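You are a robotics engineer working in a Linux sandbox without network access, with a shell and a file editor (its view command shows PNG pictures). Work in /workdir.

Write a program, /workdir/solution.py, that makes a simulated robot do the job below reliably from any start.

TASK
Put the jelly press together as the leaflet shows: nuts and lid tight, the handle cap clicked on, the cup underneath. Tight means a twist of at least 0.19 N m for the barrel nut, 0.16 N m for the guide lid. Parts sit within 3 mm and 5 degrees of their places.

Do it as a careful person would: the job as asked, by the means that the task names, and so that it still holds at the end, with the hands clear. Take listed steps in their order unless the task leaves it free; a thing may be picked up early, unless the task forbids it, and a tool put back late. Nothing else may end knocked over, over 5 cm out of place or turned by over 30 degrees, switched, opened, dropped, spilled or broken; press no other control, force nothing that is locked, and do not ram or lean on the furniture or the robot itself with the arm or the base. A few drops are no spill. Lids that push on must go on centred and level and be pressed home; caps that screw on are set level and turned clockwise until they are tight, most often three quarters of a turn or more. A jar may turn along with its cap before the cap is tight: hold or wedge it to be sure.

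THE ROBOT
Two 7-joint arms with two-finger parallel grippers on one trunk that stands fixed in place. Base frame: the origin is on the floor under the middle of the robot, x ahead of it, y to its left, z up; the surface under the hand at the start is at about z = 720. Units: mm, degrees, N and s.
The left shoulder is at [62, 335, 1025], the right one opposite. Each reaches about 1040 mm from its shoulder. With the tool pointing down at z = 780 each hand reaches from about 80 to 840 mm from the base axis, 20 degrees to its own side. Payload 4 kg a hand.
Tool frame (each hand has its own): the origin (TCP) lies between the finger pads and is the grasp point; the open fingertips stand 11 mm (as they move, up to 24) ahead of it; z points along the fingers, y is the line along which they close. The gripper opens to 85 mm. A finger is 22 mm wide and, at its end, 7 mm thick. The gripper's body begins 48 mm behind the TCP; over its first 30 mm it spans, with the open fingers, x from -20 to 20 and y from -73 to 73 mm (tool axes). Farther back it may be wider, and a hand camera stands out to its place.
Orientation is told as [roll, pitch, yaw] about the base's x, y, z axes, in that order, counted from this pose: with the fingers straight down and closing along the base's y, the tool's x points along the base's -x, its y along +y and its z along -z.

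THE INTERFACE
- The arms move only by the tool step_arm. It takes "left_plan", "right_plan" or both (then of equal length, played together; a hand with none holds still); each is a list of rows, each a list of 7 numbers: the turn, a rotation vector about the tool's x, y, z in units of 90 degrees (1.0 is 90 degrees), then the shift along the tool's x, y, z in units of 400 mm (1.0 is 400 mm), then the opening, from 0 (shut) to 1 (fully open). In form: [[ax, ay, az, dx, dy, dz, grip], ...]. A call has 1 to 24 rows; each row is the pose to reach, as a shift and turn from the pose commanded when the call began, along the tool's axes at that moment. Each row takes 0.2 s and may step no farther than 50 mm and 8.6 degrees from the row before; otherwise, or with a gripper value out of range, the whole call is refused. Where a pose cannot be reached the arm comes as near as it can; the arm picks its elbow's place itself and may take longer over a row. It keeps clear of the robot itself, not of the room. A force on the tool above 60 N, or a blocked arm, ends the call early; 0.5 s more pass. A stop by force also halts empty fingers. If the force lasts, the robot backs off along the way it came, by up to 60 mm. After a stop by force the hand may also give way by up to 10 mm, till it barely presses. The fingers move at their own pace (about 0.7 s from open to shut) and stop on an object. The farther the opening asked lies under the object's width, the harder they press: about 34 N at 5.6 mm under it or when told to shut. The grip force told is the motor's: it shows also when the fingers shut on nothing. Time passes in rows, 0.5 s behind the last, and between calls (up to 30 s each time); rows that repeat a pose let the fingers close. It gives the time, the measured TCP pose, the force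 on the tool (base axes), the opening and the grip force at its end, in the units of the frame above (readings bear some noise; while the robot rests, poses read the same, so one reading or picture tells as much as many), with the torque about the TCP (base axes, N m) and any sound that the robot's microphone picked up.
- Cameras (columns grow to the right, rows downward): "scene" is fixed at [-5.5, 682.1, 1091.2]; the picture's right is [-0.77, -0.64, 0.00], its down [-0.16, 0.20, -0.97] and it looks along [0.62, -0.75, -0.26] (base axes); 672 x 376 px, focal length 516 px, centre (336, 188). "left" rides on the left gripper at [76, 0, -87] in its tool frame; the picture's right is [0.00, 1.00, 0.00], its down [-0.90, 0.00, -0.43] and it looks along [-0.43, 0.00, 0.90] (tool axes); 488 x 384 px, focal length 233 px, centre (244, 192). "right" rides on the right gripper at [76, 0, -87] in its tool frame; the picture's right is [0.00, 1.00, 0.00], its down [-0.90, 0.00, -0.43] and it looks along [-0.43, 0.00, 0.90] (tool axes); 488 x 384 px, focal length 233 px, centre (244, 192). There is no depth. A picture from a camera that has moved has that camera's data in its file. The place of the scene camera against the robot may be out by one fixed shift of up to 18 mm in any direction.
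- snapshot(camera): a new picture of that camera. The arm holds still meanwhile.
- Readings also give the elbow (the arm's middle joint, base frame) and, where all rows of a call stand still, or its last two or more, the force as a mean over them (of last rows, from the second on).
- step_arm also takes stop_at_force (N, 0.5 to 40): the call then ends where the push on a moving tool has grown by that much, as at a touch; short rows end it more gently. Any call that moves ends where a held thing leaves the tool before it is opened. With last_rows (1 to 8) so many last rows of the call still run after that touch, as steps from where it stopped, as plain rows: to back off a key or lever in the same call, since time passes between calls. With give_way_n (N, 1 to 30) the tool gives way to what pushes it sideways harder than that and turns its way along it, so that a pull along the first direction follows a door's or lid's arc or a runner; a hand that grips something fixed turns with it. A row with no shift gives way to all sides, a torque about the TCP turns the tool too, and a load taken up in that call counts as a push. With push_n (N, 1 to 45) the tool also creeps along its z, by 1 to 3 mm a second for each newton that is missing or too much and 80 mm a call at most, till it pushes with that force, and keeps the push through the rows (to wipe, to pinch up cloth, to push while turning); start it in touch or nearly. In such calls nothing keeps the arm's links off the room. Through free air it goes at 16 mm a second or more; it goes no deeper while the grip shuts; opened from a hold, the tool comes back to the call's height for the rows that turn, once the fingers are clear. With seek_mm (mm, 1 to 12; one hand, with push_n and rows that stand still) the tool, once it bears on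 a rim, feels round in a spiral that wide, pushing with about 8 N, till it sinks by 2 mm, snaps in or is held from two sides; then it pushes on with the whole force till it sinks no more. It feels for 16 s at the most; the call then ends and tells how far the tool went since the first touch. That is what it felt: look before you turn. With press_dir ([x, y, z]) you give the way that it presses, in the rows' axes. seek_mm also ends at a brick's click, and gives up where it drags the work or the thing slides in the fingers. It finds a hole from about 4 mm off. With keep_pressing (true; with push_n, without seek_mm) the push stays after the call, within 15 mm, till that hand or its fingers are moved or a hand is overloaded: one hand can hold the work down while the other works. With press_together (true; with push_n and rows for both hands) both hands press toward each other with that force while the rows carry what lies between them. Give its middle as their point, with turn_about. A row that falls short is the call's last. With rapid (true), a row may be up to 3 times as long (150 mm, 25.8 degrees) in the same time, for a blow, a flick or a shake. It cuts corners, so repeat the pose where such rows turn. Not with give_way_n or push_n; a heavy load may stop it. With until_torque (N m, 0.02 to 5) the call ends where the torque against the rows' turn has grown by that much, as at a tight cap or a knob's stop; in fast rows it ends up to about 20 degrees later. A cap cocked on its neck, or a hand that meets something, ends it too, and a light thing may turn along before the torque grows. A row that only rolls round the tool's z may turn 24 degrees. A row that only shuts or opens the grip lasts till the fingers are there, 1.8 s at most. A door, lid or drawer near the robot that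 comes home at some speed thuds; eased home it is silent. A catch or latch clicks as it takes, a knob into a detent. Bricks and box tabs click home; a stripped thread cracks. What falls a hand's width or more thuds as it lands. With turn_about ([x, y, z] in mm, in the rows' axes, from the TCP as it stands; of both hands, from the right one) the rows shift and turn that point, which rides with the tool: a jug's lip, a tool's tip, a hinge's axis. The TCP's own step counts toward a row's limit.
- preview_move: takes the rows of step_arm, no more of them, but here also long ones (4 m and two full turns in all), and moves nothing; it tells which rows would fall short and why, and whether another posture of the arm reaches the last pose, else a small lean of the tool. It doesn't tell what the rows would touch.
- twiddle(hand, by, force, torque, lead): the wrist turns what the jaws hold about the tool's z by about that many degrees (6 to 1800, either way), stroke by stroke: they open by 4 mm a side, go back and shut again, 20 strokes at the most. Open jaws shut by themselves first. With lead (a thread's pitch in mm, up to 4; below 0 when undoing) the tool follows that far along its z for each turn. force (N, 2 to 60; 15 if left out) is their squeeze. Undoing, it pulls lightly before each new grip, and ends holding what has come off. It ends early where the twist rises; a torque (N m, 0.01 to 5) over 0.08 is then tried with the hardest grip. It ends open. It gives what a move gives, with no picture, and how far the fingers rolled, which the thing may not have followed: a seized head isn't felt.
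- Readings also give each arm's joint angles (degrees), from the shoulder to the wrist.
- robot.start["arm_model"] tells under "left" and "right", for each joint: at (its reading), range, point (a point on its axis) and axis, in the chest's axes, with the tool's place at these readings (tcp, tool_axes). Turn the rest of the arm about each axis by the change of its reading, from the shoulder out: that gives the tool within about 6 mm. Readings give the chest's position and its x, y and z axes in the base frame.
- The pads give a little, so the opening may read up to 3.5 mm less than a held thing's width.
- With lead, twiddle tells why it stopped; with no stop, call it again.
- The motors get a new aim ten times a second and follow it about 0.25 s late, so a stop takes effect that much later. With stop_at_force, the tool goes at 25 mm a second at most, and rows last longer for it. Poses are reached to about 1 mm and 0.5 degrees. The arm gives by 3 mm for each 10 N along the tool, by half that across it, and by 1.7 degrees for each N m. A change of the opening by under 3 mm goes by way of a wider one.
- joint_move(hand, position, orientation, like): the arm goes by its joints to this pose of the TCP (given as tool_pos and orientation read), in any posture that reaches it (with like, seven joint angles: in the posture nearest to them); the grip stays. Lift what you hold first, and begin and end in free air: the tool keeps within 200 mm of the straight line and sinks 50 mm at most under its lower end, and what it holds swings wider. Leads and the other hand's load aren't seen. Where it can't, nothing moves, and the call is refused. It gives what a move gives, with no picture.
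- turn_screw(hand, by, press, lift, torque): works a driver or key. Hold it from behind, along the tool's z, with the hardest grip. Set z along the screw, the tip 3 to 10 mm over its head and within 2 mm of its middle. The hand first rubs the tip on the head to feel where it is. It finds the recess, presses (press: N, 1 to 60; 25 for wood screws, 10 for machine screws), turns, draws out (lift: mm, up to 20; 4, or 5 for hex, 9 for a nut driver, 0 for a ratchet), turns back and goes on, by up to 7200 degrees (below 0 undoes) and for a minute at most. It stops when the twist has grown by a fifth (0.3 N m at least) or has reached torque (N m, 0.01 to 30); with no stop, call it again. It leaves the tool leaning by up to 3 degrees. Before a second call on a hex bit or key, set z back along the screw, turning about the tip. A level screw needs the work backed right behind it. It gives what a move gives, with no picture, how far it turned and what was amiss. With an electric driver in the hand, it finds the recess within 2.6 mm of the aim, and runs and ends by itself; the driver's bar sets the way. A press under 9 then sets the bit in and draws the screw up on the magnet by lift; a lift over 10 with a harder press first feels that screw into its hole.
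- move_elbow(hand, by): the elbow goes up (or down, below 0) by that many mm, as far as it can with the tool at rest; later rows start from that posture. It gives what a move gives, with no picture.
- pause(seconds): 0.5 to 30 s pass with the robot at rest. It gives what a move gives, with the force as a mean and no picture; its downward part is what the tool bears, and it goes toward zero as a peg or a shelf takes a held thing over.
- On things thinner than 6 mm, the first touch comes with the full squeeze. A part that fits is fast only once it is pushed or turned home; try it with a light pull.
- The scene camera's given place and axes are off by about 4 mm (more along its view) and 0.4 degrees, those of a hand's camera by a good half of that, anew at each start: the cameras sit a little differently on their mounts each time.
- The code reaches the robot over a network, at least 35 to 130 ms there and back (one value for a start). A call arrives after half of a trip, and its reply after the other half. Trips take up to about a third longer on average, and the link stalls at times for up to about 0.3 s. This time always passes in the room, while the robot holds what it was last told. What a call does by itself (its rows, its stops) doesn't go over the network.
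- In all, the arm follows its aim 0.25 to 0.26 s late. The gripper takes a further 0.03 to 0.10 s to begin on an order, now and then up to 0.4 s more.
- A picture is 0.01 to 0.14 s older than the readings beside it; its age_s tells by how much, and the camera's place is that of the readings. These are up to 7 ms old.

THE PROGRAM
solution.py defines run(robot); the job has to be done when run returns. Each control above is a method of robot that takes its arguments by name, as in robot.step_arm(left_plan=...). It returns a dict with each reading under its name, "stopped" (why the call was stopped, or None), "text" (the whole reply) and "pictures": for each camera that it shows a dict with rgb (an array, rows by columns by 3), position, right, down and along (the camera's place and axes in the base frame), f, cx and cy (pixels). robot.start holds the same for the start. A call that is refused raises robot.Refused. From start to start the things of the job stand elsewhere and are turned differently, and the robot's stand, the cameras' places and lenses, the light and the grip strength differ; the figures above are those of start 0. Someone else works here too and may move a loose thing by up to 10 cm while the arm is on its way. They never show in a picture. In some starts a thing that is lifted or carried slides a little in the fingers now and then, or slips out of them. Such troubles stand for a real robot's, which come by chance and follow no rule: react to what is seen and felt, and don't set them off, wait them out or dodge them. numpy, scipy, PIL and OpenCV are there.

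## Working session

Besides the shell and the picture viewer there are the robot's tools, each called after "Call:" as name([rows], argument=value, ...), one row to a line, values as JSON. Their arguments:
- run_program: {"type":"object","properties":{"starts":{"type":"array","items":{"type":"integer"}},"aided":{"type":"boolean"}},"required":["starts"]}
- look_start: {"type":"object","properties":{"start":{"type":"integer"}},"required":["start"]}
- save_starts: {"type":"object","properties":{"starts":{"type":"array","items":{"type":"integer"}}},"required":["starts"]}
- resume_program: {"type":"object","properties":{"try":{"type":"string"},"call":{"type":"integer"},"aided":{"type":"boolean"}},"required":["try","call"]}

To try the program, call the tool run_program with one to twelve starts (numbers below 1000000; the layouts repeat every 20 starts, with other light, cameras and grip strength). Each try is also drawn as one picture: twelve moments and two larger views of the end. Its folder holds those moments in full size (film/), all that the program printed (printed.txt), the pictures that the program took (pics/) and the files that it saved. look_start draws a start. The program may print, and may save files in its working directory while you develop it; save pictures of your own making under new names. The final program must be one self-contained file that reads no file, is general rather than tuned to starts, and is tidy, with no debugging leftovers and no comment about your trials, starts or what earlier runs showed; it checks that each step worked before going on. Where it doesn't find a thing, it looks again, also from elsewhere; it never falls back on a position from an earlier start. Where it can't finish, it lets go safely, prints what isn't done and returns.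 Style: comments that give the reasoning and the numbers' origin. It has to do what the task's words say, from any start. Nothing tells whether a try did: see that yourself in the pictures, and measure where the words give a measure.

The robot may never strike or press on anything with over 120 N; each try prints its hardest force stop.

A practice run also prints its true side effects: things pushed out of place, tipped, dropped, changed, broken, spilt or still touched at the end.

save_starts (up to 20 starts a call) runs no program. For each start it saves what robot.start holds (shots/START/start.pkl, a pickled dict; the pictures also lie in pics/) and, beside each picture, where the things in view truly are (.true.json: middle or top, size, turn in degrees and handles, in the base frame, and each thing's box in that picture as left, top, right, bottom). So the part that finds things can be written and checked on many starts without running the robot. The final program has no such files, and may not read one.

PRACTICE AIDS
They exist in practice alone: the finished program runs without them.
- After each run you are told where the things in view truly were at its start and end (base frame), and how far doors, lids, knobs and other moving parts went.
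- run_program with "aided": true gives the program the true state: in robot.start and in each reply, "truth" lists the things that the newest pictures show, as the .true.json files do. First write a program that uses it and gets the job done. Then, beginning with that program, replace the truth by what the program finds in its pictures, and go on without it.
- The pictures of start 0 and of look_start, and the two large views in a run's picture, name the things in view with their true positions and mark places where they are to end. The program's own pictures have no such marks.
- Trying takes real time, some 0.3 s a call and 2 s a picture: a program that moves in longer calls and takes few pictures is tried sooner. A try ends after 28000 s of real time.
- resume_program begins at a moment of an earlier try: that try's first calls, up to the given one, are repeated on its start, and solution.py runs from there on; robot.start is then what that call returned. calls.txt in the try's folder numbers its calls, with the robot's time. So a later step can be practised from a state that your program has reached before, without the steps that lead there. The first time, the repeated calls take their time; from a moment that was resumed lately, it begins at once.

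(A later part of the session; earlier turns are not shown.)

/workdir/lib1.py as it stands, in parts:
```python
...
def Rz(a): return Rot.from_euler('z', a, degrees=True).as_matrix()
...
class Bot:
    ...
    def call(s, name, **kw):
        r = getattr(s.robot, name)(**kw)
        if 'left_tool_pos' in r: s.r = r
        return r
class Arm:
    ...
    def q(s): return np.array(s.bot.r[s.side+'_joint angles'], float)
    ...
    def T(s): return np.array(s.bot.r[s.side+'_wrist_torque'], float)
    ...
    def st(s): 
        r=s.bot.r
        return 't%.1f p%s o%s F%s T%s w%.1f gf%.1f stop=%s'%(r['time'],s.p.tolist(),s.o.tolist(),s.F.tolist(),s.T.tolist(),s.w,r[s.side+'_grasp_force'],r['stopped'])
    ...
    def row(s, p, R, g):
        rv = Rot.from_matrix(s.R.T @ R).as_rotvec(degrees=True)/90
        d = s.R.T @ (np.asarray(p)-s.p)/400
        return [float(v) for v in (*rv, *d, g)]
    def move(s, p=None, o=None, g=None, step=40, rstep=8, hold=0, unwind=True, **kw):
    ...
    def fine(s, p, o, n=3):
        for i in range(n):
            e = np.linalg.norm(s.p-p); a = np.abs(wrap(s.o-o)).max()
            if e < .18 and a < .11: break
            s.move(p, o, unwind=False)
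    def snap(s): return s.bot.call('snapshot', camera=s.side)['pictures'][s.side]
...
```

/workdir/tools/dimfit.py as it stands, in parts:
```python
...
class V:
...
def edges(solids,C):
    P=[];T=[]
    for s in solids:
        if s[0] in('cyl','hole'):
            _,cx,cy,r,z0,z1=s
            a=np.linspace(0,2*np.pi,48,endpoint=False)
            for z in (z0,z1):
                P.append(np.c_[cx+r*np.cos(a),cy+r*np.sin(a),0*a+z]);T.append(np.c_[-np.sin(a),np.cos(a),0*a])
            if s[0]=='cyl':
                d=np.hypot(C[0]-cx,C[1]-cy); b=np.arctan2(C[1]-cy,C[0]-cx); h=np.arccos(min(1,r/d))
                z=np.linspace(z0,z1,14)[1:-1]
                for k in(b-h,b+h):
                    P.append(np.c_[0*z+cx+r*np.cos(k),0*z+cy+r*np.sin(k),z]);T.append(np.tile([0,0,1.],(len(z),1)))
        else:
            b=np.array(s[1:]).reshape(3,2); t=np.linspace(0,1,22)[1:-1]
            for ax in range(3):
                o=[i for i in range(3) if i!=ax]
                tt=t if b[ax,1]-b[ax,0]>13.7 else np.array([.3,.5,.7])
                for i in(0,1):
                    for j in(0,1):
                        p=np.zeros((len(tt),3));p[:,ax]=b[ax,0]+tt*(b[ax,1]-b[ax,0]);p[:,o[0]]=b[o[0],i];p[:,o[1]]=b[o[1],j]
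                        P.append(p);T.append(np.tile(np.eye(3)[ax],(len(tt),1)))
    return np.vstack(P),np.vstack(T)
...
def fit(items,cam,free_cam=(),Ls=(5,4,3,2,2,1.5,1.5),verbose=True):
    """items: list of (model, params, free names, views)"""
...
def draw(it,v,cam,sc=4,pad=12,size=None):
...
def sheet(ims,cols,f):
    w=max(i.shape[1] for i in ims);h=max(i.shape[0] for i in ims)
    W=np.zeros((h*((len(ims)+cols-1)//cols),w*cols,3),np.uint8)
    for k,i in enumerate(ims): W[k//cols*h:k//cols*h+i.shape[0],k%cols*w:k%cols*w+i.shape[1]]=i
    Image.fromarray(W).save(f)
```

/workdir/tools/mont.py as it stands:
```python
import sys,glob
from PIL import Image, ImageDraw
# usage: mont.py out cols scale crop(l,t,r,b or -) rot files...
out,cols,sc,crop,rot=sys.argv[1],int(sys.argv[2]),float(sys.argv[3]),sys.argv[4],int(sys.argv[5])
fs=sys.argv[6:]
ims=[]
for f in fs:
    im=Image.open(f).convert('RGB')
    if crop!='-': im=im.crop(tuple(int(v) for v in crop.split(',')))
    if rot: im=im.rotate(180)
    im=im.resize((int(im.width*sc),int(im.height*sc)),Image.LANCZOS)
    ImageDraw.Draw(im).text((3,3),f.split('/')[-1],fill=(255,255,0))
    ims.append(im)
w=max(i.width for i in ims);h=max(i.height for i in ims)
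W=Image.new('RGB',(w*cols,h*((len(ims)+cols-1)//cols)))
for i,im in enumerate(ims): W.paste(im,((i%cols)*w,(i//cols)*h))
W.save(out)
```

View /workdir/view/a.png

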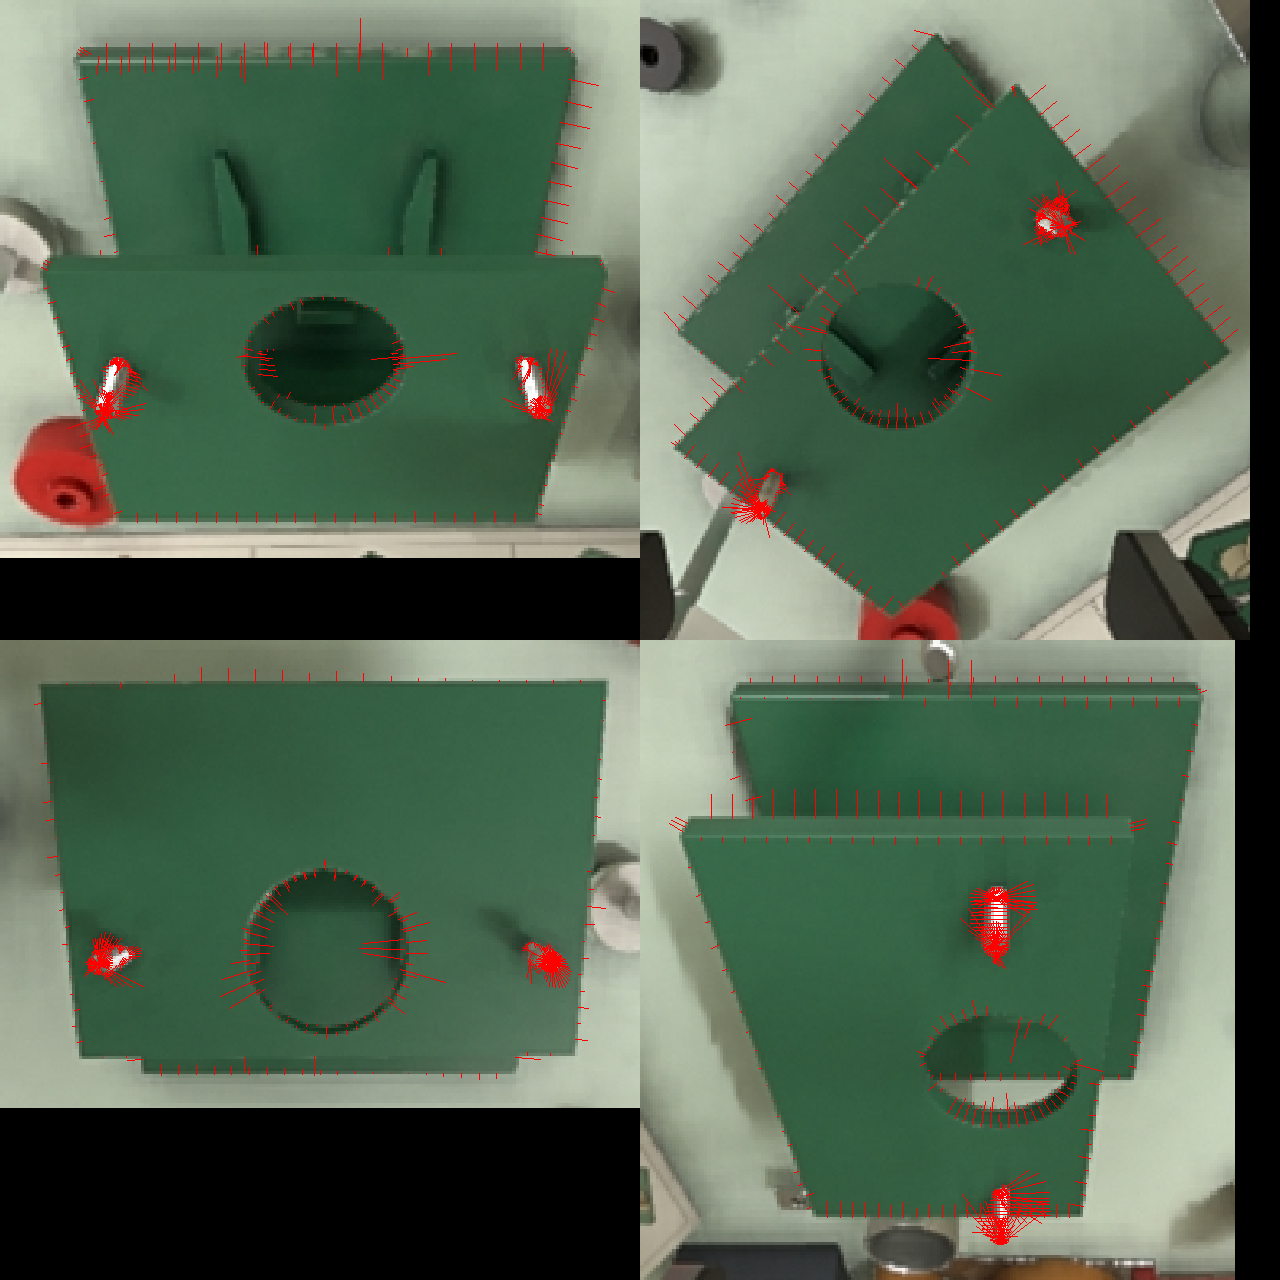

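```bash
cd /workdir; python3 - <<'EOF'
s=open('tools/dimfit.py').read()
s=s.replace("a=np.linspace(0,2*np.pi,48,endpoint=False)","a=np.linspace(0,2*np.pi,64 if r>15 else 32 if r>7.3 else 12,endpoint=False)")
open('tools/dimfit.py','w').write(s)
EOF
cat > tools/dims5.py <<'EOF'
import sys; sys.path.insert(0,'tools')
from dimfit import *
import dimfit
from models_dev import *
import pickle,glob
fs=[f for f in sorted(glob.glob('runs/004_start4/pics/*.png')) if '000_' not in f]
W=[V(f) for f in fs]
cam={'right':np.array([3.06,1.66,0.0,-.14,-.1,.13]),'left':np.array([0.3,0.5,0,-.2,.05,.05])}
ps=dict(x=439.4,y=17.7,z=720,yaw=-90,bw=85,bf=-65,bb=85,bh=12,tw=81.5,tf=-34,tb=78,t0=87,t1=97,hr=25.7,cw=30,cf=58,cb=78,sx=65,sr=3,sh=119)
I=[(stand,ps,['x','y','yaw','tw','tf','tb','hr','sx','t0','t1'],W[0:8]+W[24:28]),
(lid,dict(x=579,y=-114,z=720,yaw=0,r=28.6,h=24,br=11,bh=32,hr=5.5),['x','y','r','h','br','hr'],W[8:11]),
(plunger,dict(x=449,y=-110,z=720,yaw=0,r=18.2,h=12,rr=5,rh=103,tr=4,th=129),['x','y','r','h','rr','rh','tr'],W[11:14]+[W[6]]),
(cup,dict(x=256,y=-120.4,z=720,yaw=91,r=28.3,h=42,ri=26,fl=3,hw=7,hl=82,h0=30,h1=40),['x','y','yaw','r','ri','hw','hl','h0','h1'],W[14:17]),
(nut,dict(x=257,y=14,z=720,yaw=0,r=12.2,h=16,h0=3,ri=3.3),['x','y','r','h0','ri'],W[17:22]),
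(nut,dict(x=302,y=18,z=720,yaw=0,r=12.2,h=16,h0=3,ri=3.3),['x','y','r','h0','ri'],W[17:20]),
(cap,dict(x=205,y=31,z=720,yaw=0,r=10,h=14),['x','y','r','h'],W[17:22]),
(bar,dict(x=330,y=43,z=720,yaw=-53,l=45,w=9,h=14,ri=4.3),['x','y','yaw','l','w','ri'],W[22:24]),
(barrel,dict(x=489,y=183,z=720,yaw=177,r=24.5,h=60,ri=22,fl=4,r2=17,l=77,w=9,e0=28,e1=32,hx=65,hr=4.2),['x','y','yaw','r','ri','e0','e1','w','hx','hr','l'],W[28:32]),
(basket,dict(x=278,y=202,z=720,yaw=0,r=21.2,h=67,ri=19.5,fl=3),['x','y','r','ri'],W[32:35])]
fit([(m,p,[k for k in f if k in('x','y','yaw')],v) for m,p,f,v in I],cam,[],Ls=(5,4,3),verbose=False)
fit(I,cam,['left','right'],Ls=(3,3,2,2,2,1.5,1.5))
sheet([draw(it,x,cam,size=300) for it in I[1:] for x in it[3][:4]],6,'view/a.png')
pickle.dump(([i[1] for i in I],cam),open('tools/all.pkl','wb'))
EOF
time python3 tools/dims5.py
```

```text
rms 0.2967322585073108 n 4696.821877787281
stand {'x': 439.44, 'y': 17.58, 'z': 720, 'yaw': -90.07, 'bw': 85, 'bf': -65, 'bb': 85, 'bh': 12, 'tw': 81.95, 'tf': -33.73, 'tb': 78.1, 't0': 87.3, 't1': 96.44, 'hr': 25.72, 'cw': 30, 'cf': 58, 'cb': 78, 'sx': 65.41, 'sr': 3, 'sh': 119}
lid {'x': 578.42, 'y': -114.46, 'z': 720, 'yaw': 0, 'r': 28.94, 'h': 24.3, 'br': 11.03, 'bh': 32, 'hr': 6.18}
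plunger {'x': 447.99, 'y': -110.67, 'z': 720, 'yaw': 0, 'r': 18.27, 'h': 15.29, 'rr': 4.91, 'rh': 104.66, 'tr': 3.47, 'th': 129}
cup {'x': 254.43, 'y': -120.84, 'z': 720, 'yaw': 90.34, 'r': 28.53, 'h': 42, 'ri': 25.42, 'fl': 3, 'hw': 6.3, 'hl': 81.79, 'h0': 27.68, 'h1': 38.55}
nut {'x': 256.62, 'y': 14.18, 'z': 720, 'yaw': 0, 'r': 12.29, 'h': 16, 'h0': 5.47, 'ri': 3.74}
nut {'x': 301.55, 'y': 17.53, 'z': 720, 'yaw': 0, 'r': 12.29, 'h': 16, 'h0': 5.58, 'ri': 3.25}
cap {'x': 204.15, 'y': 30.53, 'z': 720, 'yaw': 0, 'r': 9.75, 'h': 12.92}
bar {'x': 329.52, 'y': 42.32, 'z': 720, 'yaw': -53.88, 'l': 44.95, 'w': 8.83, 'h': 14, 'ri': 4.13}
barrel {'x': 488.88, 'y': 182.58, 'z': 720, 'yaw': 177.09, 'r': 24.37, 'h': 60, 'ri': 22.48, 'fl': 4, 'r2': 17, 'l': 76.74, 'w': 8.51, 'e0': 25.53, 'e1': 29.83, 'hx': 65.03, 'hr': 3.58}
basket {'x': 277.55, 'y': 201.45, 'z': 720, 'yaw': 0, 'r': 21.12, 'h': 67, 'ri': 19.78, 'fl': 3}
{'right': [3.2, 2.06, -0.4, -0.04, -0.13, 0.16], 'left': [-0.65, -0.16, 0.17, -0.22, 0.27, -0.05]}
real	0m14.848s
user	0m15.718s
sys	0m0.222s
```

View /workdir/view/a.png

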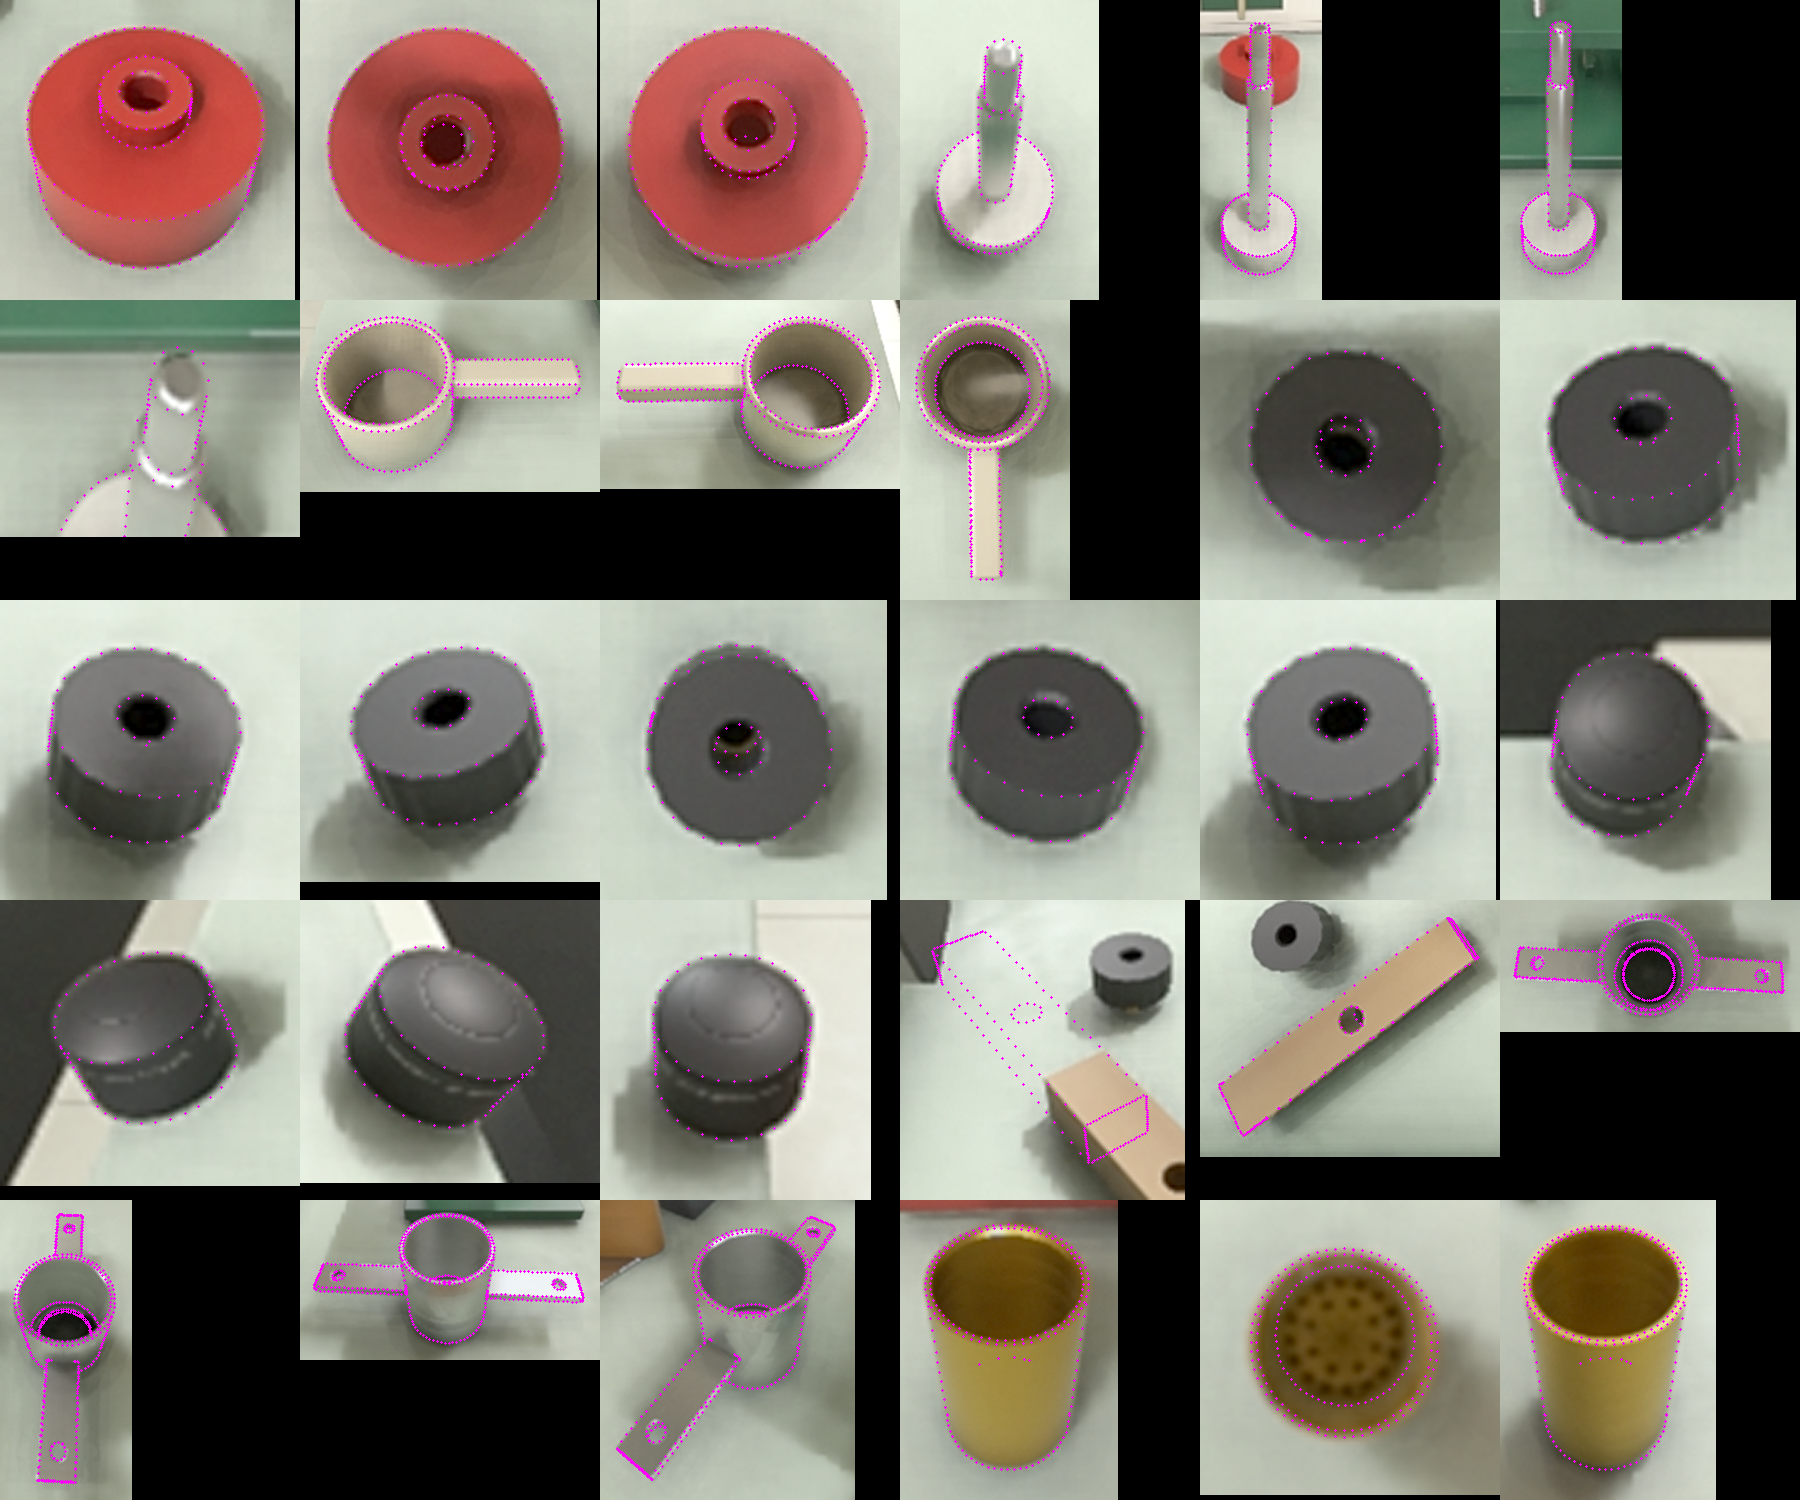

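```bash
cd /workdir; cat > exp4.py <<'EOF'
def extra(r):
    keys=[k for k in r if not k.startswith(('left_','right_','chest')) and k not in('text','pictures','time','stopped') and 'joints allow' not in k]
    return {k:r[k] for k in keys}
def down(A, dz, **kw):
    r=A.move(A.p-[0,0,dz], unwind=False, **kw); print('  down', A.st(), extra(r)); return r
def run(robot):
    B = Bot(robot); L = Arm(B, 'left'); A = Arm(B, 'right')
    L.move([300, 450, 1100], [0,0,-90])
    o=np.array([0,0,-90.])
    A.move([488.9,182.6,860], o); print(A.st())
    for k in range(2):
        B.call('pause',seconds=.5); print('pause',A.st())
    for d in [.2,.2,.2,.5,.5,-.2,-.2,-.5,-.5,1,-1,2,-2,0,0]:
        p=A.p; B.call('step_arm',right_plan=[A.row(p+[d,0,0],A.R,1)]); print(d,(A.p-p).round(1),A.o)
    A.move([488.9,182.6,778], o, step=25); print(A.st())
    A.fine([488.9,182.6,778], o, 2); print(A.st())
    A.snap()
    p0=A.p; o0=A.o
    A.move(g=0); print('grip',A.st())
    A.move([488.9,182.6,920], o, step=30); print(A.st()); A.snap()
    # barrel yaw 177.09 -> -90.07 (mod 180)
    o2=np.array([0,0,o0[2]-87.16]); off=Rz(-87.16)@(p0-[488.88,182.58,720])
    tgt=np.array([439.44,17.58,720+71])+off
    A.move(tgt+[0,0,60], o2); A.fine(tgt+[0,0,60], o2, 2); print(A.st(), tgt); A.snap()
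    A.move(tgt+[0,0,30], o2); A.fine(tgt+[0,0,30], o2, 2); print(A.st())
    down(A, 36, step=5, stop_at_force=5)
    A.snap()
    A.move(g=1); print(A.st())
    A.move(A.p+[0,0,80]); A.snap()
    # nut
    o=np.array([0,0,180.])
    A.move([301.55,17.53,900], o)
    A.move([301.55,17.53,800], o, g=.5); A.snap()
    A.move([301.55,17.53,747.5], o, step=20); A.fine([301.55,17.53,747.5], o, 2); print(A.st())
    p0=A.p
    A.move(g=0); print('grip',A.st())
    A.move([301.55,17.53,900], o, step=30); A.snap()
    tgt=np.array([439.44,17.58-65.2,720+119])+[p0[0]-301.55,0,p0[2]-720]
    A.move(tgt+[0,0,25], o); A.move(tgt+[0,0,3], o); A.fine(tgt+[0,0,3], o, 2); print(A.st(), tgt); A.snap()
    down(A, 24, step=3, stop_at_force=3)
    A.snap()
    r=B.call('twiddle',hand='right',by=360,lead=1.5,torque=0.25); print(A.st(), extra(r), r['text'][-600:])
    A.snap()
EOF
cat lib1.py exp4.py > solution.py
```

```text
(no output)
```

Call:
run_program(starts=[4])

```text
start 4: the program ran to its end; ended at 91 s after 57 calls; force stops 0; side effects: none; picture: runs/005_start4/film.png
truly, at the start (base frame, mm): press stand middle [450.0, 18.0, 779.0], turned -90.0 degrees; catch cup middle [282.0, -120.0, 741.0], turned 91.0 degrees; press barrel middle [489.0, 183.0, 750.0], turned 177.0 degrees; pierced basket middle [278.0, 202.0, 753.0], turned 161.0 degrees; plunger middle [449.0, -110.0, 784.0], turned -29.0 degrees; handle bar middle [289.0, 99.0, 727.0], turned -53.0 degrees; barrel nut middle [257.0, 14.0, 728.0], turned 165.0 degrees; barrel nut middle [302.0, 18.0, 728.0], turned -75.0 degrees; guide lid middle [579.0, -114.0, 736.0], turned 0.0 degrees; handle cap middle [205.0, 31.0, 728.0], turned 53.0 degrees; address label middle [568.0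, 326.0, 795.0], turned -90.0 degrees; red tape gun middle [372.0, 323.0, 749.0], turned 2.0 degrees; label feeder middle [601.0, 326.0, 757.0], turned -90.0 degrees; leaflet middle [733.0, 27.0, 853.0], turned -89.0 degrees
truly, at the end (base frame, mm): press stand middle [450.0, 18.0, 779.0], turned -90.0 degrees; catch cup middle [282.0, -120.0, 741.0], turned 91.0 degrees; press barrel middle [440.0, 18.0, 822.0], turned 90.0 degrees; pierced basket middle [278.0, 202.0, 753.0], turned 161.0 degrees; plunger middle [449.0, -110.0, 784.0], turned -29.0 degrees; handle bar middle [289.0, 99.0, 727.0], turned -53.0 degrees; barrel nut middle [257.0, 14.0, 728.0], turned 165.0 degrees; barrel nut middle [440.0, -47.0, 835.0], turned -73.0 degrees; guide lid middle [579.0, -114.0, 736.0], turned 0.0 degrees; handle cap middle [205.0, 31.0, 728.0], turned 53.0 degrees; leaflet middle [733.0, 27.0, 853.0], turned -89.0 degrees; brown carton back bottom flap middle [272.0, 526.0, 731.0], turned to 0.0 degrees (shut 90.0, open 0.0); brown carton right bottom flap middle [276.0, 496.0, 724.0], turned to -0.0 degrees (shut 90.0, open 0.0); red tape gun middle [372.0, 323.0, 749.0], turned 2.0 degrees; brown carton back wall middle [397.0, 526.0, 731.0], turned to 178.0 degrees (shut 90.0, open 0.0); brown carton right wall middle [397.0, 496.0, 724.0], turned to 2.0 degrees (shut 90.0, open 0.0)
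truly, parts that move: brown carton right wall turns from 90 (shut) to 0 (open) degrees: 2 at the start, 2 to 2 on the way, 2 at the end; brown carton right bottom flap turns from 90 (shut) to 0 (open) degrees: -0 at the start, -0 to -0 on the way, -0 at the end; brown carton back wall turns from 90 (shut) to 0 (open) degrees: 178 at the start, 178 to 178 on the way, 178 at the end; brown carton back bottom flap turns from 90 (shut) to 0 (open) degrees: 0 at the start, 0 to 0 on the way, 0 at the end; brown carton right top flap turns from 90 (shut) to 0 (open) degrees: -0 at the start, -0 to -0 on the way, -0 at the end
f23.2 stop=None
t33.2 p[486.8, 182.4, 918.6] o[0.3, -0.2, -89.9] F[0.1, -0.1, -2.5] T[0.0, 0.01, 0.02] w50.1 gf22.5 stop=None
t37.6 p[438.9, 18.7, 909.0] o[0.5, 0.1, -176.8] F[0.2, -0.2, -1.9] T[-0.01, -0.03, -0.02] w50.1 gf23.1 stop=None [439.43619285  18.0604014  848.3       ]
t40.2 p[438.9, 18.2, 878.6] o[0.4, 0.2, -177.2] F[-0.8, -1.2, -2.4] T[0.0, -0.02, 0.02] w50.1 gf23.0 stop=None
  down t42.5 p[438.9, 18.4, 849.4] o[0.4, 0.2, -177.2] F[-0.2, 0.4, -1.4] T[0.02, 0.0, 0.01] w50.1 gf22.6 stop=stopped in row 8 (right hand): the force on the tool changed by as much as was asked; the commanded pose now lies on the row's line, as far along as the tool got {'stopped in row 8 (right hand)': "the force on the tool changed by as much as was asked; the commanded pose now lies on the row's line, as far along as the tool got"}
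t43.8 p[437.9, 17.9, 849.4] o[0.4, 0.2, -177.2] F[-0.3, -0.2, 0.5] T[0.0, -0.01, 0.02] w84.9 gf0.0 stop=None
t50.4 p[300.8, 17.5, 747.9] o[-0.1, 0.1, 179.9] F[-0.2, -0.7, -0.4] T[0.02, -0.04, 0.0] w42.7 gf0.1 stop=None
grip t51.6 p[300.8, 17.5, 748.0] o[-0.1, 0.1, -179.7] F[0.4, -0.4, -0.9] T[0.01, -0.01, 0.01] w24.1 gf22.5 stop=None
t57.2 p[439.5, -48.0, 869.6] o[-0.1, -0.3, 179.8] F[-1.0, -0.4, -0.1] T[0.0, 0.0, -0.01] w24.1 gf22.6 stop=None [438.69 -47.62 866.9 ]
  down t59.1 p[438.9, -47.0, 855.6] o[-0.1, -0.3, 179.9] F[0.1, 0.4, 0.0] T[0.01, 0.02, -0.01] w24.1 gf22.5 stop=stopped in row 6 (right hand): the force on the tool changed by as much as was asked; the commanded pose now lies on the row's line, as far along as the tool got {'stopped in row 6 (right hand)': "the force on the tool changed by as much as was asked; the commanded pose now lies on the row's line, as far along as the tool got"}
t91.0 p[439.7, -47.2, 855.2] o[-0.2, -0.6, 179.6] F[-0.1, 0.2, 0.6] T[-0.02, -0.02, -0.02] w37.3 gf0.1 stop=None {'fingers rolled': 360.0, 'strokes': 4}  85.2
left_grasp_force: 0.1
left_joint angles: [-31.5, -5.8, -3.5, 102.0, -0.8, 83.7, -61.9]
left_elbow: [21.8, 312.9, 1444.0]
right_tool_pos: [439.7, -47.2, 855.2]
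right_orientation: [-0.2, -0.6, 179.6]
right_wrist_force: [-0.1, 0.2, 0.6]
right_mean force: [0.12, 0.08, -0.43]
right_wrist_torque: [-0.02, -0.02, -0.02]
right_gripper_width: 37.3
right_grasp_force: 0.1
right_joint angles: [40.0, 34.5, 5.8, 96.8, -4.9, 49.4, -32.4]
right_elbow: [248.2, -180.2, 1370.8]
chest position: [0.3, 0.1, 1024.8]
chest axes: [[1.0, 0.0, 0.0], [0.0, 1.0, 0.0], [0.0, 0.0, 1.0]]
fingers rolled: 360.0
strokes: 4
```

```bash
cd /workdir; cat runs/005_start4/printed.txt | cut -c1-400
```

```text
t11.8 p[486.9, 183.6, 859.6] o[0.0, 0.0, -90.0] F[0.2, -1.2, 0.0] T[0.01, 0.0, 0.03] w85.2 gf0.1 stop=None
pause t12.9 p[486.9, 183.3, 858.7] o[-0.1, 0.0, -90.0] F[0.2, -0.4, -0.1] T[-0.01, 0.0, 0.04] w85.2 gf0.1 stop=None
pause t13.9 p[486.9, 183.3, 858.8] o[-0.1, 0.0, -90.0] F[-0.1, 0.2, -0.4] T[-0.02, 0.0, 0.05] w85.2 gf0.0 stop=None
0.2 [ 1.3 -0.3  0.7] [ -0.1   0.  -90. ]
0.2 [ 0.2  0.7 -0.2] [ -0.1   0.  -90. ]
0.2 [ 1.1 -0.3  0.2] [ -0.1   0.  -90. ]
0.5 [ 1.1 -0.4  1.2] [ -0.1   0.  -90. ]
0.5 [-0.1  0.  -0.2] [ -0.1   0.  -90. ]
-0.2 [0.  0.1 0. ] [ -0.1   0.  -90. ]
-0.2 [0. 0. 0.] [ -0.1   0.  -90. ]
-0.5 [-1.2  0.2 -0.4] [ -0.1   0.  -89.9]
-0.5 [-0.2 -0.7  0.4] [ -0.1   0.  -90. ]
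1 [ 0.7 -0.5 -0.1] [ -0.1   0.  -90. ]
-1 [-1.   0.5 -0.3] [ -0.1   0.  -89.9]
2 [2.7 0.3 0.6] [ -0.1   0.  -90. ]
-2 [-2.3 -0.2 -0.2] [  0.    0.  -89.9]
0 [ 0.   0.  -0.3] [ -0.1   0.  -90. ]
0 [0. 0. 0.] [ -0.1   0.  -90. ]
t27.9 p[489.0, 183.4, 778.7] o[0.0, 0.0, -90.0] F[0.8, 0.0, 0.2] T[-0.02, -0.02, -0.04] w85.2 gf0.1 stop=None
t29.4 p[488.4, 182.6, 777.3] o[-0.1, 0.0, -90.0] F[0.6, 0.6, 0.3] T[0.0, -0.01, 0.02] w85.2 gf0.0 stop=None
grip t31.6 p[488.7, 182.4, 777.2] o[-0.1, 0.0, -90.0] F[-1.0, -0.4, -0.1] T[0.02, -0.05, -0.03] w50.1 gf23.2 stop=None
t33.2 p[486.8, 182.4, 918.6] o[0.3, -0.2, -89.9] F[0.1, -0.1, -2.5] T[0.0, 0.01, 0.02] w50.1 gf22.5 stop=None
t37.6 p[438.9, 18.7, 909.0] o[0.5, 0.1, -176.8] F[0.2, -0.2, -1.9] T[-0.01, -0.03, -0.02] w50.1 gf23.1 stop=None [439.43619285  18.0604014  848.3       ]
t40.2 p[438.9, 18.2, 878.6] o[0.4, 0.2, -177.2] F[-0.8, -1.2, -2.4] T[0.0, -0.02, 0.02] w50.1 gf23.0 stop=None
  down t42.5 p[438.9, 18.4, 849.4] o[0.4, 0.2, -177.2] F[-0.2, 0.4, -1.4] T[0.02, 0.0, 0.01] w50.1 gf22.6 stop=stopped in row 8 (right hand): the force on the tool changed by as much as was asked; the commanded pose now lies on the row's line, as far along as the tool got {'stopped in row 8 (right hand)': "the force on the tool changed by as much as was asked; the commanded pose now lies on the ro
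t43.8 p[437.9, 17.9, 849.4] o[0.4, 0.2, -177.2] F[-0.3, -0.2, 0.5] T[0.0, -0.01, 0.02] w84.9 gf0.0 stop=None
t50.4 p[300.8, 17.5, 747.9] o[-0.1, 0.1, 179.9] F[-0.2, -0.7, -0.4] T[0.02, -0.04, 0.0] w42.7 gf0.1 stop=None
grip t51.6 p[300.8, 17.5, 748.0] o[-0.1, 0.1, -179.7] F[0.4, -0.4, -0.9] T[0.01, -0.01, 0.01] w24.1 gf22.5 stop=None
t57.2 p[439.5, -48.0, 869.6] o[-0.1, -0.3, 179.8] F[-1.0, -0.4, -0.1] T[0.0, 0.0, -0.01] w24.1 gf22.6 stop=None [438.69 -47.62 866.9 ]
  down t59.1 p[438.9, -47.0, 855.6] o[-0.1, -0.3, 179.9] F[0.1, 0.4, 0.0] T[0.01, 0.02, -0.01] w24.1 gf22.5 stop=stopped in row 6 (right hand): the force on the tool changed by as much as was asked; the commanded pose now lies on the row's line, as far along as the tool got {'stopped in row 6 (right hand)': "the force on the tool changed by as much as was asked; the commanded pose now lies on the 
t91.0 p[439.7, -47.2, 855.2] o[-0.2, -0.6, 179.6] F[-0.1, 0.2, 0.6] T[-0.02, -0.02, -0.02] w37.3 gf0.1 stop=None {'fingers rolled': 360.0, 'strokes': 4}  85.2
left_grasp_force: 0.1
left_joint angles: [-31.5, -5.8, -3.5, 102.0, -0.8, 83.7, -61.9]
left_elbow: [21.8, 312.9, 1444.0]
right_tool_pos: [439.7, -47.2, 855.2]
right_orientation: [-0.2, -0.6, 179.6]
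right_wrist_force: [-0.1, 0.2, 0.6]
right_mean force: [0.12, 0.08, -0.43]
right_wrist_torque: [-0.02, -0.02, -0.02]
right_gripper_width: 37.3
right_grasp_force: 0.1
right_joint angles: [40.0, 34.5, 5.8, 96.8, -4.9, 49.4, -32.4]
right_elbow: [248.2, -180.2, 1370.8]
chest position: [0.3, 0.1, 1024.8]
chest axes: [[1.0, 0.0, 0.0], [0.0, 1.0, 0.0], [0.0, 0.0, 1.0]]
fingers rolled: 360.0
strokes: 4
```

```bash
cd /workdir; fs=($(ls runs/005_start4/pics/*.png | grep -v 000_)); python3 tools/mont.py view/a.png 5 1.1 74,40,414,384 1 ${fs[@]}; tail -4 runs/005_start4/calls.txt
```

```text
54 59.1 s step_arm
55 59.2 s snapshot
56 91.0 s twiddle
57 91.1 s snapshot
```

View /workdir/view/a.png

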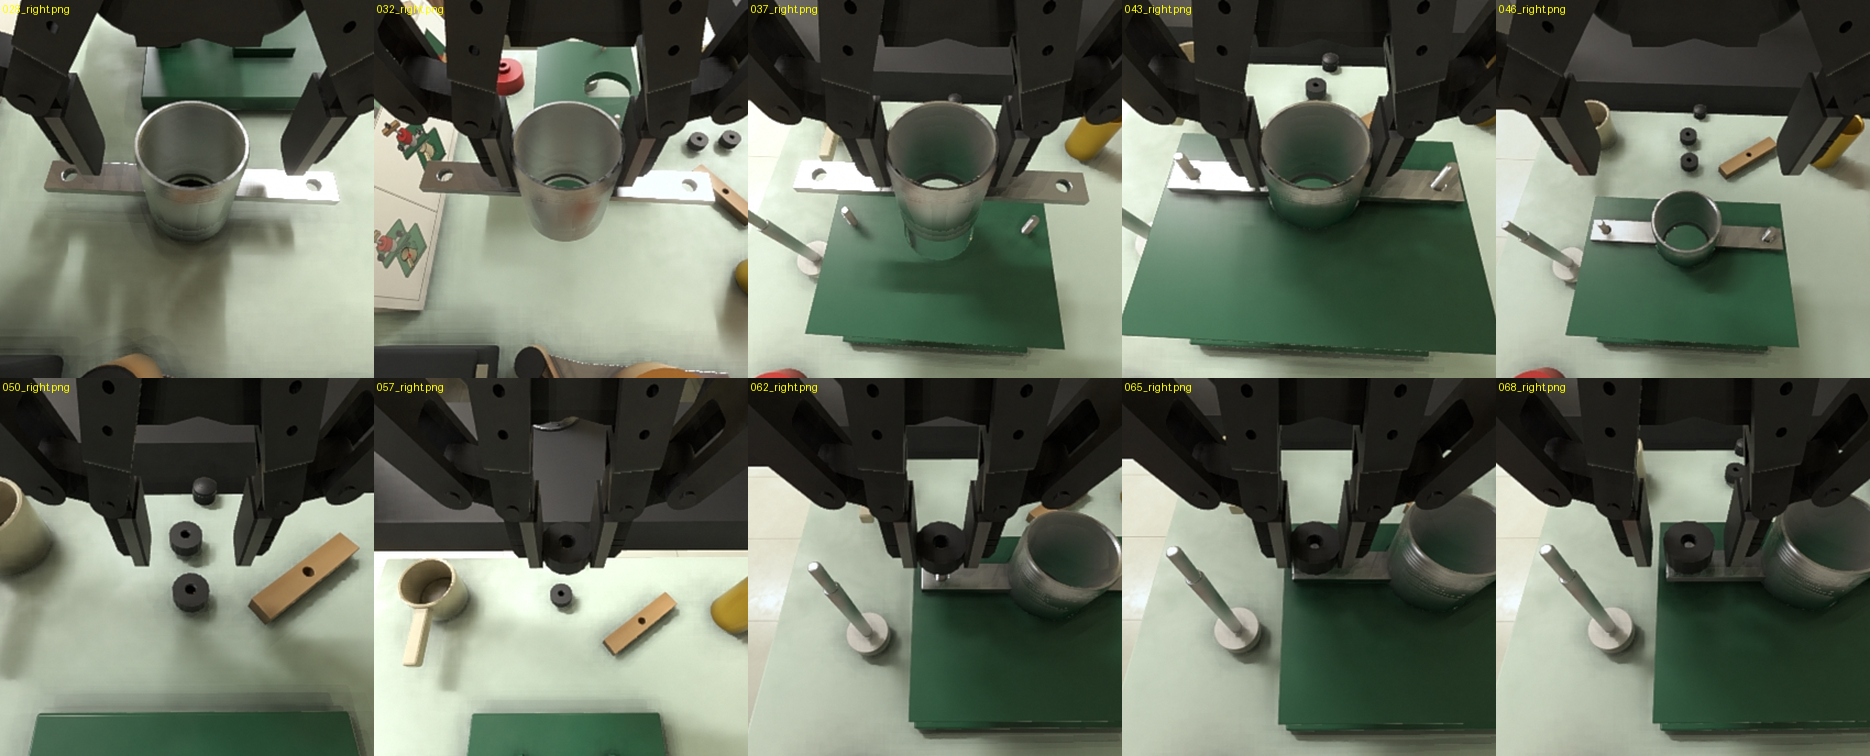

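```bash
cd /workdir; cat > exp5.py <<'EOF'
def extra(r):
    keys=[k for k in r if not k.startswith(('left_','right_','chest','stopped')) and k not in('text','pictures','time') and 'joints allow' not in k]
    return {k:r[k] for k in keys}
def spin(A, deg, g, dz=0, step=24, hold=0, **kw):
    n=max(1,math.ceil(abs(deg)/step))
    rows=[[0,0,deg*(i+1)/n/90,0,0,dz*(i+1)/n/400,g] for i in range(n)]
    rows+=[rows[-1]]*hold
    r=A.bot.call('step_arm',**{A.side+'_plan':rows},**kw); A.g=g
    print(' spin',round(deg),A.st()[:200],A.q[6],extra(r)); return r
def grip(A,g):
    r=A.bot.call('step_arm',**{A.side+'_plan':[[0,0,0,0,0,0,g]]}); A.g=g; print(' grip',A.st())
def run(robot):
    B = Bot(robot); L = Arm(B, 'left'); A = Arm(B, 'right')
    A.move([439.7,-47.4,855.2],[0,0,179.6],unwind=False)
    for k in range(9):
        spin(A,-(145-A.q[6]),.4)
        grip(A,0)
        r=spin(A,290,0,dz=290/360,until_torque=0.08)
        if r['stopped']: break
        grip(A,.4)
    r=B.call('pause',seconds=1); print(A.st(), extra(r)); print(r['text'])
    for k in range(6):
        spin(A,4,0,step=2)
        if abs(A.T[2])>.27: break
    A.snap()
EOF
cat lib1.py exp5.py > solution.py
```

```text
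(no output)
```

Call:
resume_program(try="005_start4", call=57)

```text
start 4: the program ran to its end; ended at 172 s after 36 calls; force stops 0; side effects: press nut is still touched; picture: runs/006_start4/film.png
truly, at the start (base frame, mm): press stand middle [450.0, 18.0, 779.0], turned -90.0 degrees; catch cup middle [282.0, -120.0, 741.0], turned 91.0 degrees; press barrel middle [489.0, 183.0, 750.0], turned 177.0 degrees; pierced basket middle [278.0, 202.0, 753.0], turned 161.0 degrees; plunger middle [449.0, -110.0, 784.0], turned -29.0 degrees; handle bar middle [289.0, 99.0, 727.0], turned -53.0 degrees; barrel nut middle [257.0, 14.0, 728.0], turned 165.0 degrees; barrel nut middle [302.0, 18.0, 728.0], turned -75.0 degrees; guide lid middle [579.0, -114.0, 736.0], turned 0.0 degrees; handle cap middle [205.0, 31.0, 728.0], turned 53.0 degrees; address label middle [568.0, 326.0, 795.0], turned -90.0 degrees; red tape gun middle [372.0, 323.0, 749.0], turned 2.0 degrees; label feeder middle [601.0, 326.0, 757.0], turned -90.0 degrees; leaflet middle [733.0, 27.0, 853.0], turned -89.0 degrees
truly, at the end (base frame, mm): press stand middle [450.0, 18.0, 779.0], turned -90.0 degrees; catch cup middle [282.0, -120.0, 741.0], turned 91.0 degrees; press barrel middle [440.0, 18.0, 822.0], turned 90.0 degrees; pierced basket middle [278.0, 202.0, 753.0], turned 161.0 degrees; plunger middle [449.0, -110.0, 784.0], turned -29.0 degrees; handle bar middle [289.0, 99.0, 727.0], turned -53.0 degrees; barrel nut middle [257.0, 14.0, 728.0], turned 165.0 degrees; barrel nut middle [440.0, -47.0, 830.0], turned -96.0 degrees; guide lid middle [579.0, -114.0, 736.0], turned 0.0 degrees; handle cap middle [205.0, 31.0, 728.0], turned 53.0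 degrees; leaflet middle [733.0, 27.0, 853.0], turned -89.0 degrees; brown carton back bottom flap middle [272.0, 526.0, 731.0], turned to 0.0 degrees (shut 90.0, open 0.0); brown carton right bottom flap middle [276.0, 496.0, 724.0], turned to -0.0 degrees (shut 90.0, open 0.0); red tape gun middle [372.0, 323.0, 749.0], turned 2.0 degrees; brown carton back wall middle [397.0, 526.0, 731.0], turned to 178.0 degrees (shut 90.0, open 0.0); brown carton right wall middle [397.0, 496.0, 724.0], turned to 2.0 degrees (shut 90.0, open 0.0)
truly, parts that move: brown carton right wall turns from 90 (shut) to 0 (open) degrees: 2 at the start, 2 to 2 on the way, 2 at the end; brown carton right bottom flap turns from 90 (shut) to 0 (open) degrees: -0 at the start, -0 to -0 on the way, -0 at the end; brown carton back wall turns from 90 (shut) to 0 (open) degrees: 178 at the start, 178 to 178 on the way, 178 at the end; brown carton back bottom flap turns from 90 (shut) to 0 (open) degrees: 0 at the start, 0 to 0 on the way, 0 at the end; brown carton right top flap turns from 90 (shut) to 0 (open) degrees: -0 at the start, -0 to -0 on the way, -0 at the end
49.7 p[440.1, -47.6, 850.5] o[0.1, 0.1, -51.8] F[-0.7, -0.6, -0.6] T[-0.05, 0.01, -0.01] w23.9 gf23.1 stop=None
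 spin 290 t154.9 p[440.4, -46.8, 850.0] o[0.2, -0.2, 18.2] F[2.1, 5.1, -0.1] T[0.16, -0.06, 0.01] w23.5 gf22.7 stop=None -143.5 {}
 grip t157.0 p[440.5, -45.6, 850.3] o[0.2, -0.2, 18.2] F[-0.1, 0.6, -0.1] T[0.0, -0.03, 0.02] w34.0 gf0.0 stop=None
 spin -289 t161.6 p[440.4, -47.9, 850.4] o[0.1, -0.2, -52.8] F[0.4, -0.4, 0.0] T[0.01, -0.02, 0.0] w34.0 gf0.1 stop=None 44.1 {}
 grip t162.8 p[440.0, -47.8, 850.3] o[0.0, -0.2, -52.9] F[0.3, -1.0, -0.1] T[-0.05, 0.04, -0.01] w24.1 gf23.0 stop=None
 spin 290 t164.3 p[439.1, -48.0, 850.1] o[-0.1, 0.1, -109.4] F[-0.3, 0.6, 1.4] T[-0.08, 0.0, -0.07] w24.1 gf23.3 stop=stopped in row 4 (right hand): the torque grew by the amount asked; the commanded pose is no 13.1 {}
t165.9 p[439.2, -48.0, 850.1] o[-0.2, 0.1, -109.0] F[-0.2, -0.7, -0.2] T[0.05, -0.07, -0.03] w24.1 gf22.8 stop=None {}
time: 165.9
left_tool_pos: [301.1, 451.3, 1099.5]
left_orientation: [0.2, -0.4, -90.1]
left_wrist_force: [0.3, -0.6, -0.2]
left_mean force: [-0.04, 0.03, 0.2]
left_wrist_torque: [0.01, 0.0, 0.0]
left_gripper_width: 85.2
left_grasp_force: 0.0
left_joint angles: [-31.5, -5.8, -3.5, 102.0, -0.8, 83.7, -61.9]
left_elbow: [20.0, 312.6, 1441.0]
right_tool_pos: [439.2, -48.0, 850.1]
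right_orientation: [-0.2, 0.1, -109.0]
right_wrist_force: [-0.2, -0.7, -0.2]
right_mean force: [0.29, 0.12, 0.2]
right_wrist_torque: [0.05, -0.07, -0.03]
right_gripper_width: 24.1
right_grasp_force: 22.8
right_joint angles: [16.5, 39.1, -31.3, 96.6, 24.5, 51.3, 13.3]
right_elbow: [315.8, -263.5, 1351.5]
chest position: [0.3, 0.1, 1024.8]
chest axes: [[1.0, 0.0, 0.0], [0.0, 1.0, 0.0], [0.0, 0.0, 1.0]]
 spin 4 t166.9 p[439.1, -48.0, 850.1] o[-0.2, 0.2, -113.0] F[0.0, -1.1, 0.9] T[0.01, -0.03, 0.04] w24.1 gf23.1 stop=None 10.1 {}
 spin 4 t167.9 p[439.0, -48.0, 850.1] o[-0.2, 0.2, -116.8] F[-1.5, 0.2, -0.3] T[-0.1, -0.07, 0.12] w24.1 gf22.4 stop=None 7.0 {}
 spin 4 t168.8 p[439.0, -48.0, 850.1] o[-0.2, 0.2, -120.9] F[0.0, -0.3, 0.8] T[-0.08, -0.07, 0.15] w23.8 gf22.4 stop=None 3.8 {}
 spin 4 t169.8 p[438.9, -47.9, 850.1] o[-0.2, 0.2, -124.6] F[0.1, -0.5, 0.1] T[0.12, 0.15, 0.06] w23.8 gf23.1 stop=None 0.7 {}
 spin 4 t170.8 p[438.9, -47.9, 850.1] o[-0.3, 0.2, -128.5] F[-2.3, -0.3, 0.5] T[-0.01, -0.02, 0.21] w23.8 gf22.8 stop=None -2.4 {}
 spin 4 t171.8 p[438.8, -48.0, 850.1] o[-0.4, 0.2, -132.3] F[-3.3, 0.8, 0.4] T[0.1, 0.0, 0.21] w23.8 gf23.0 stop=None -5.3 {}
```

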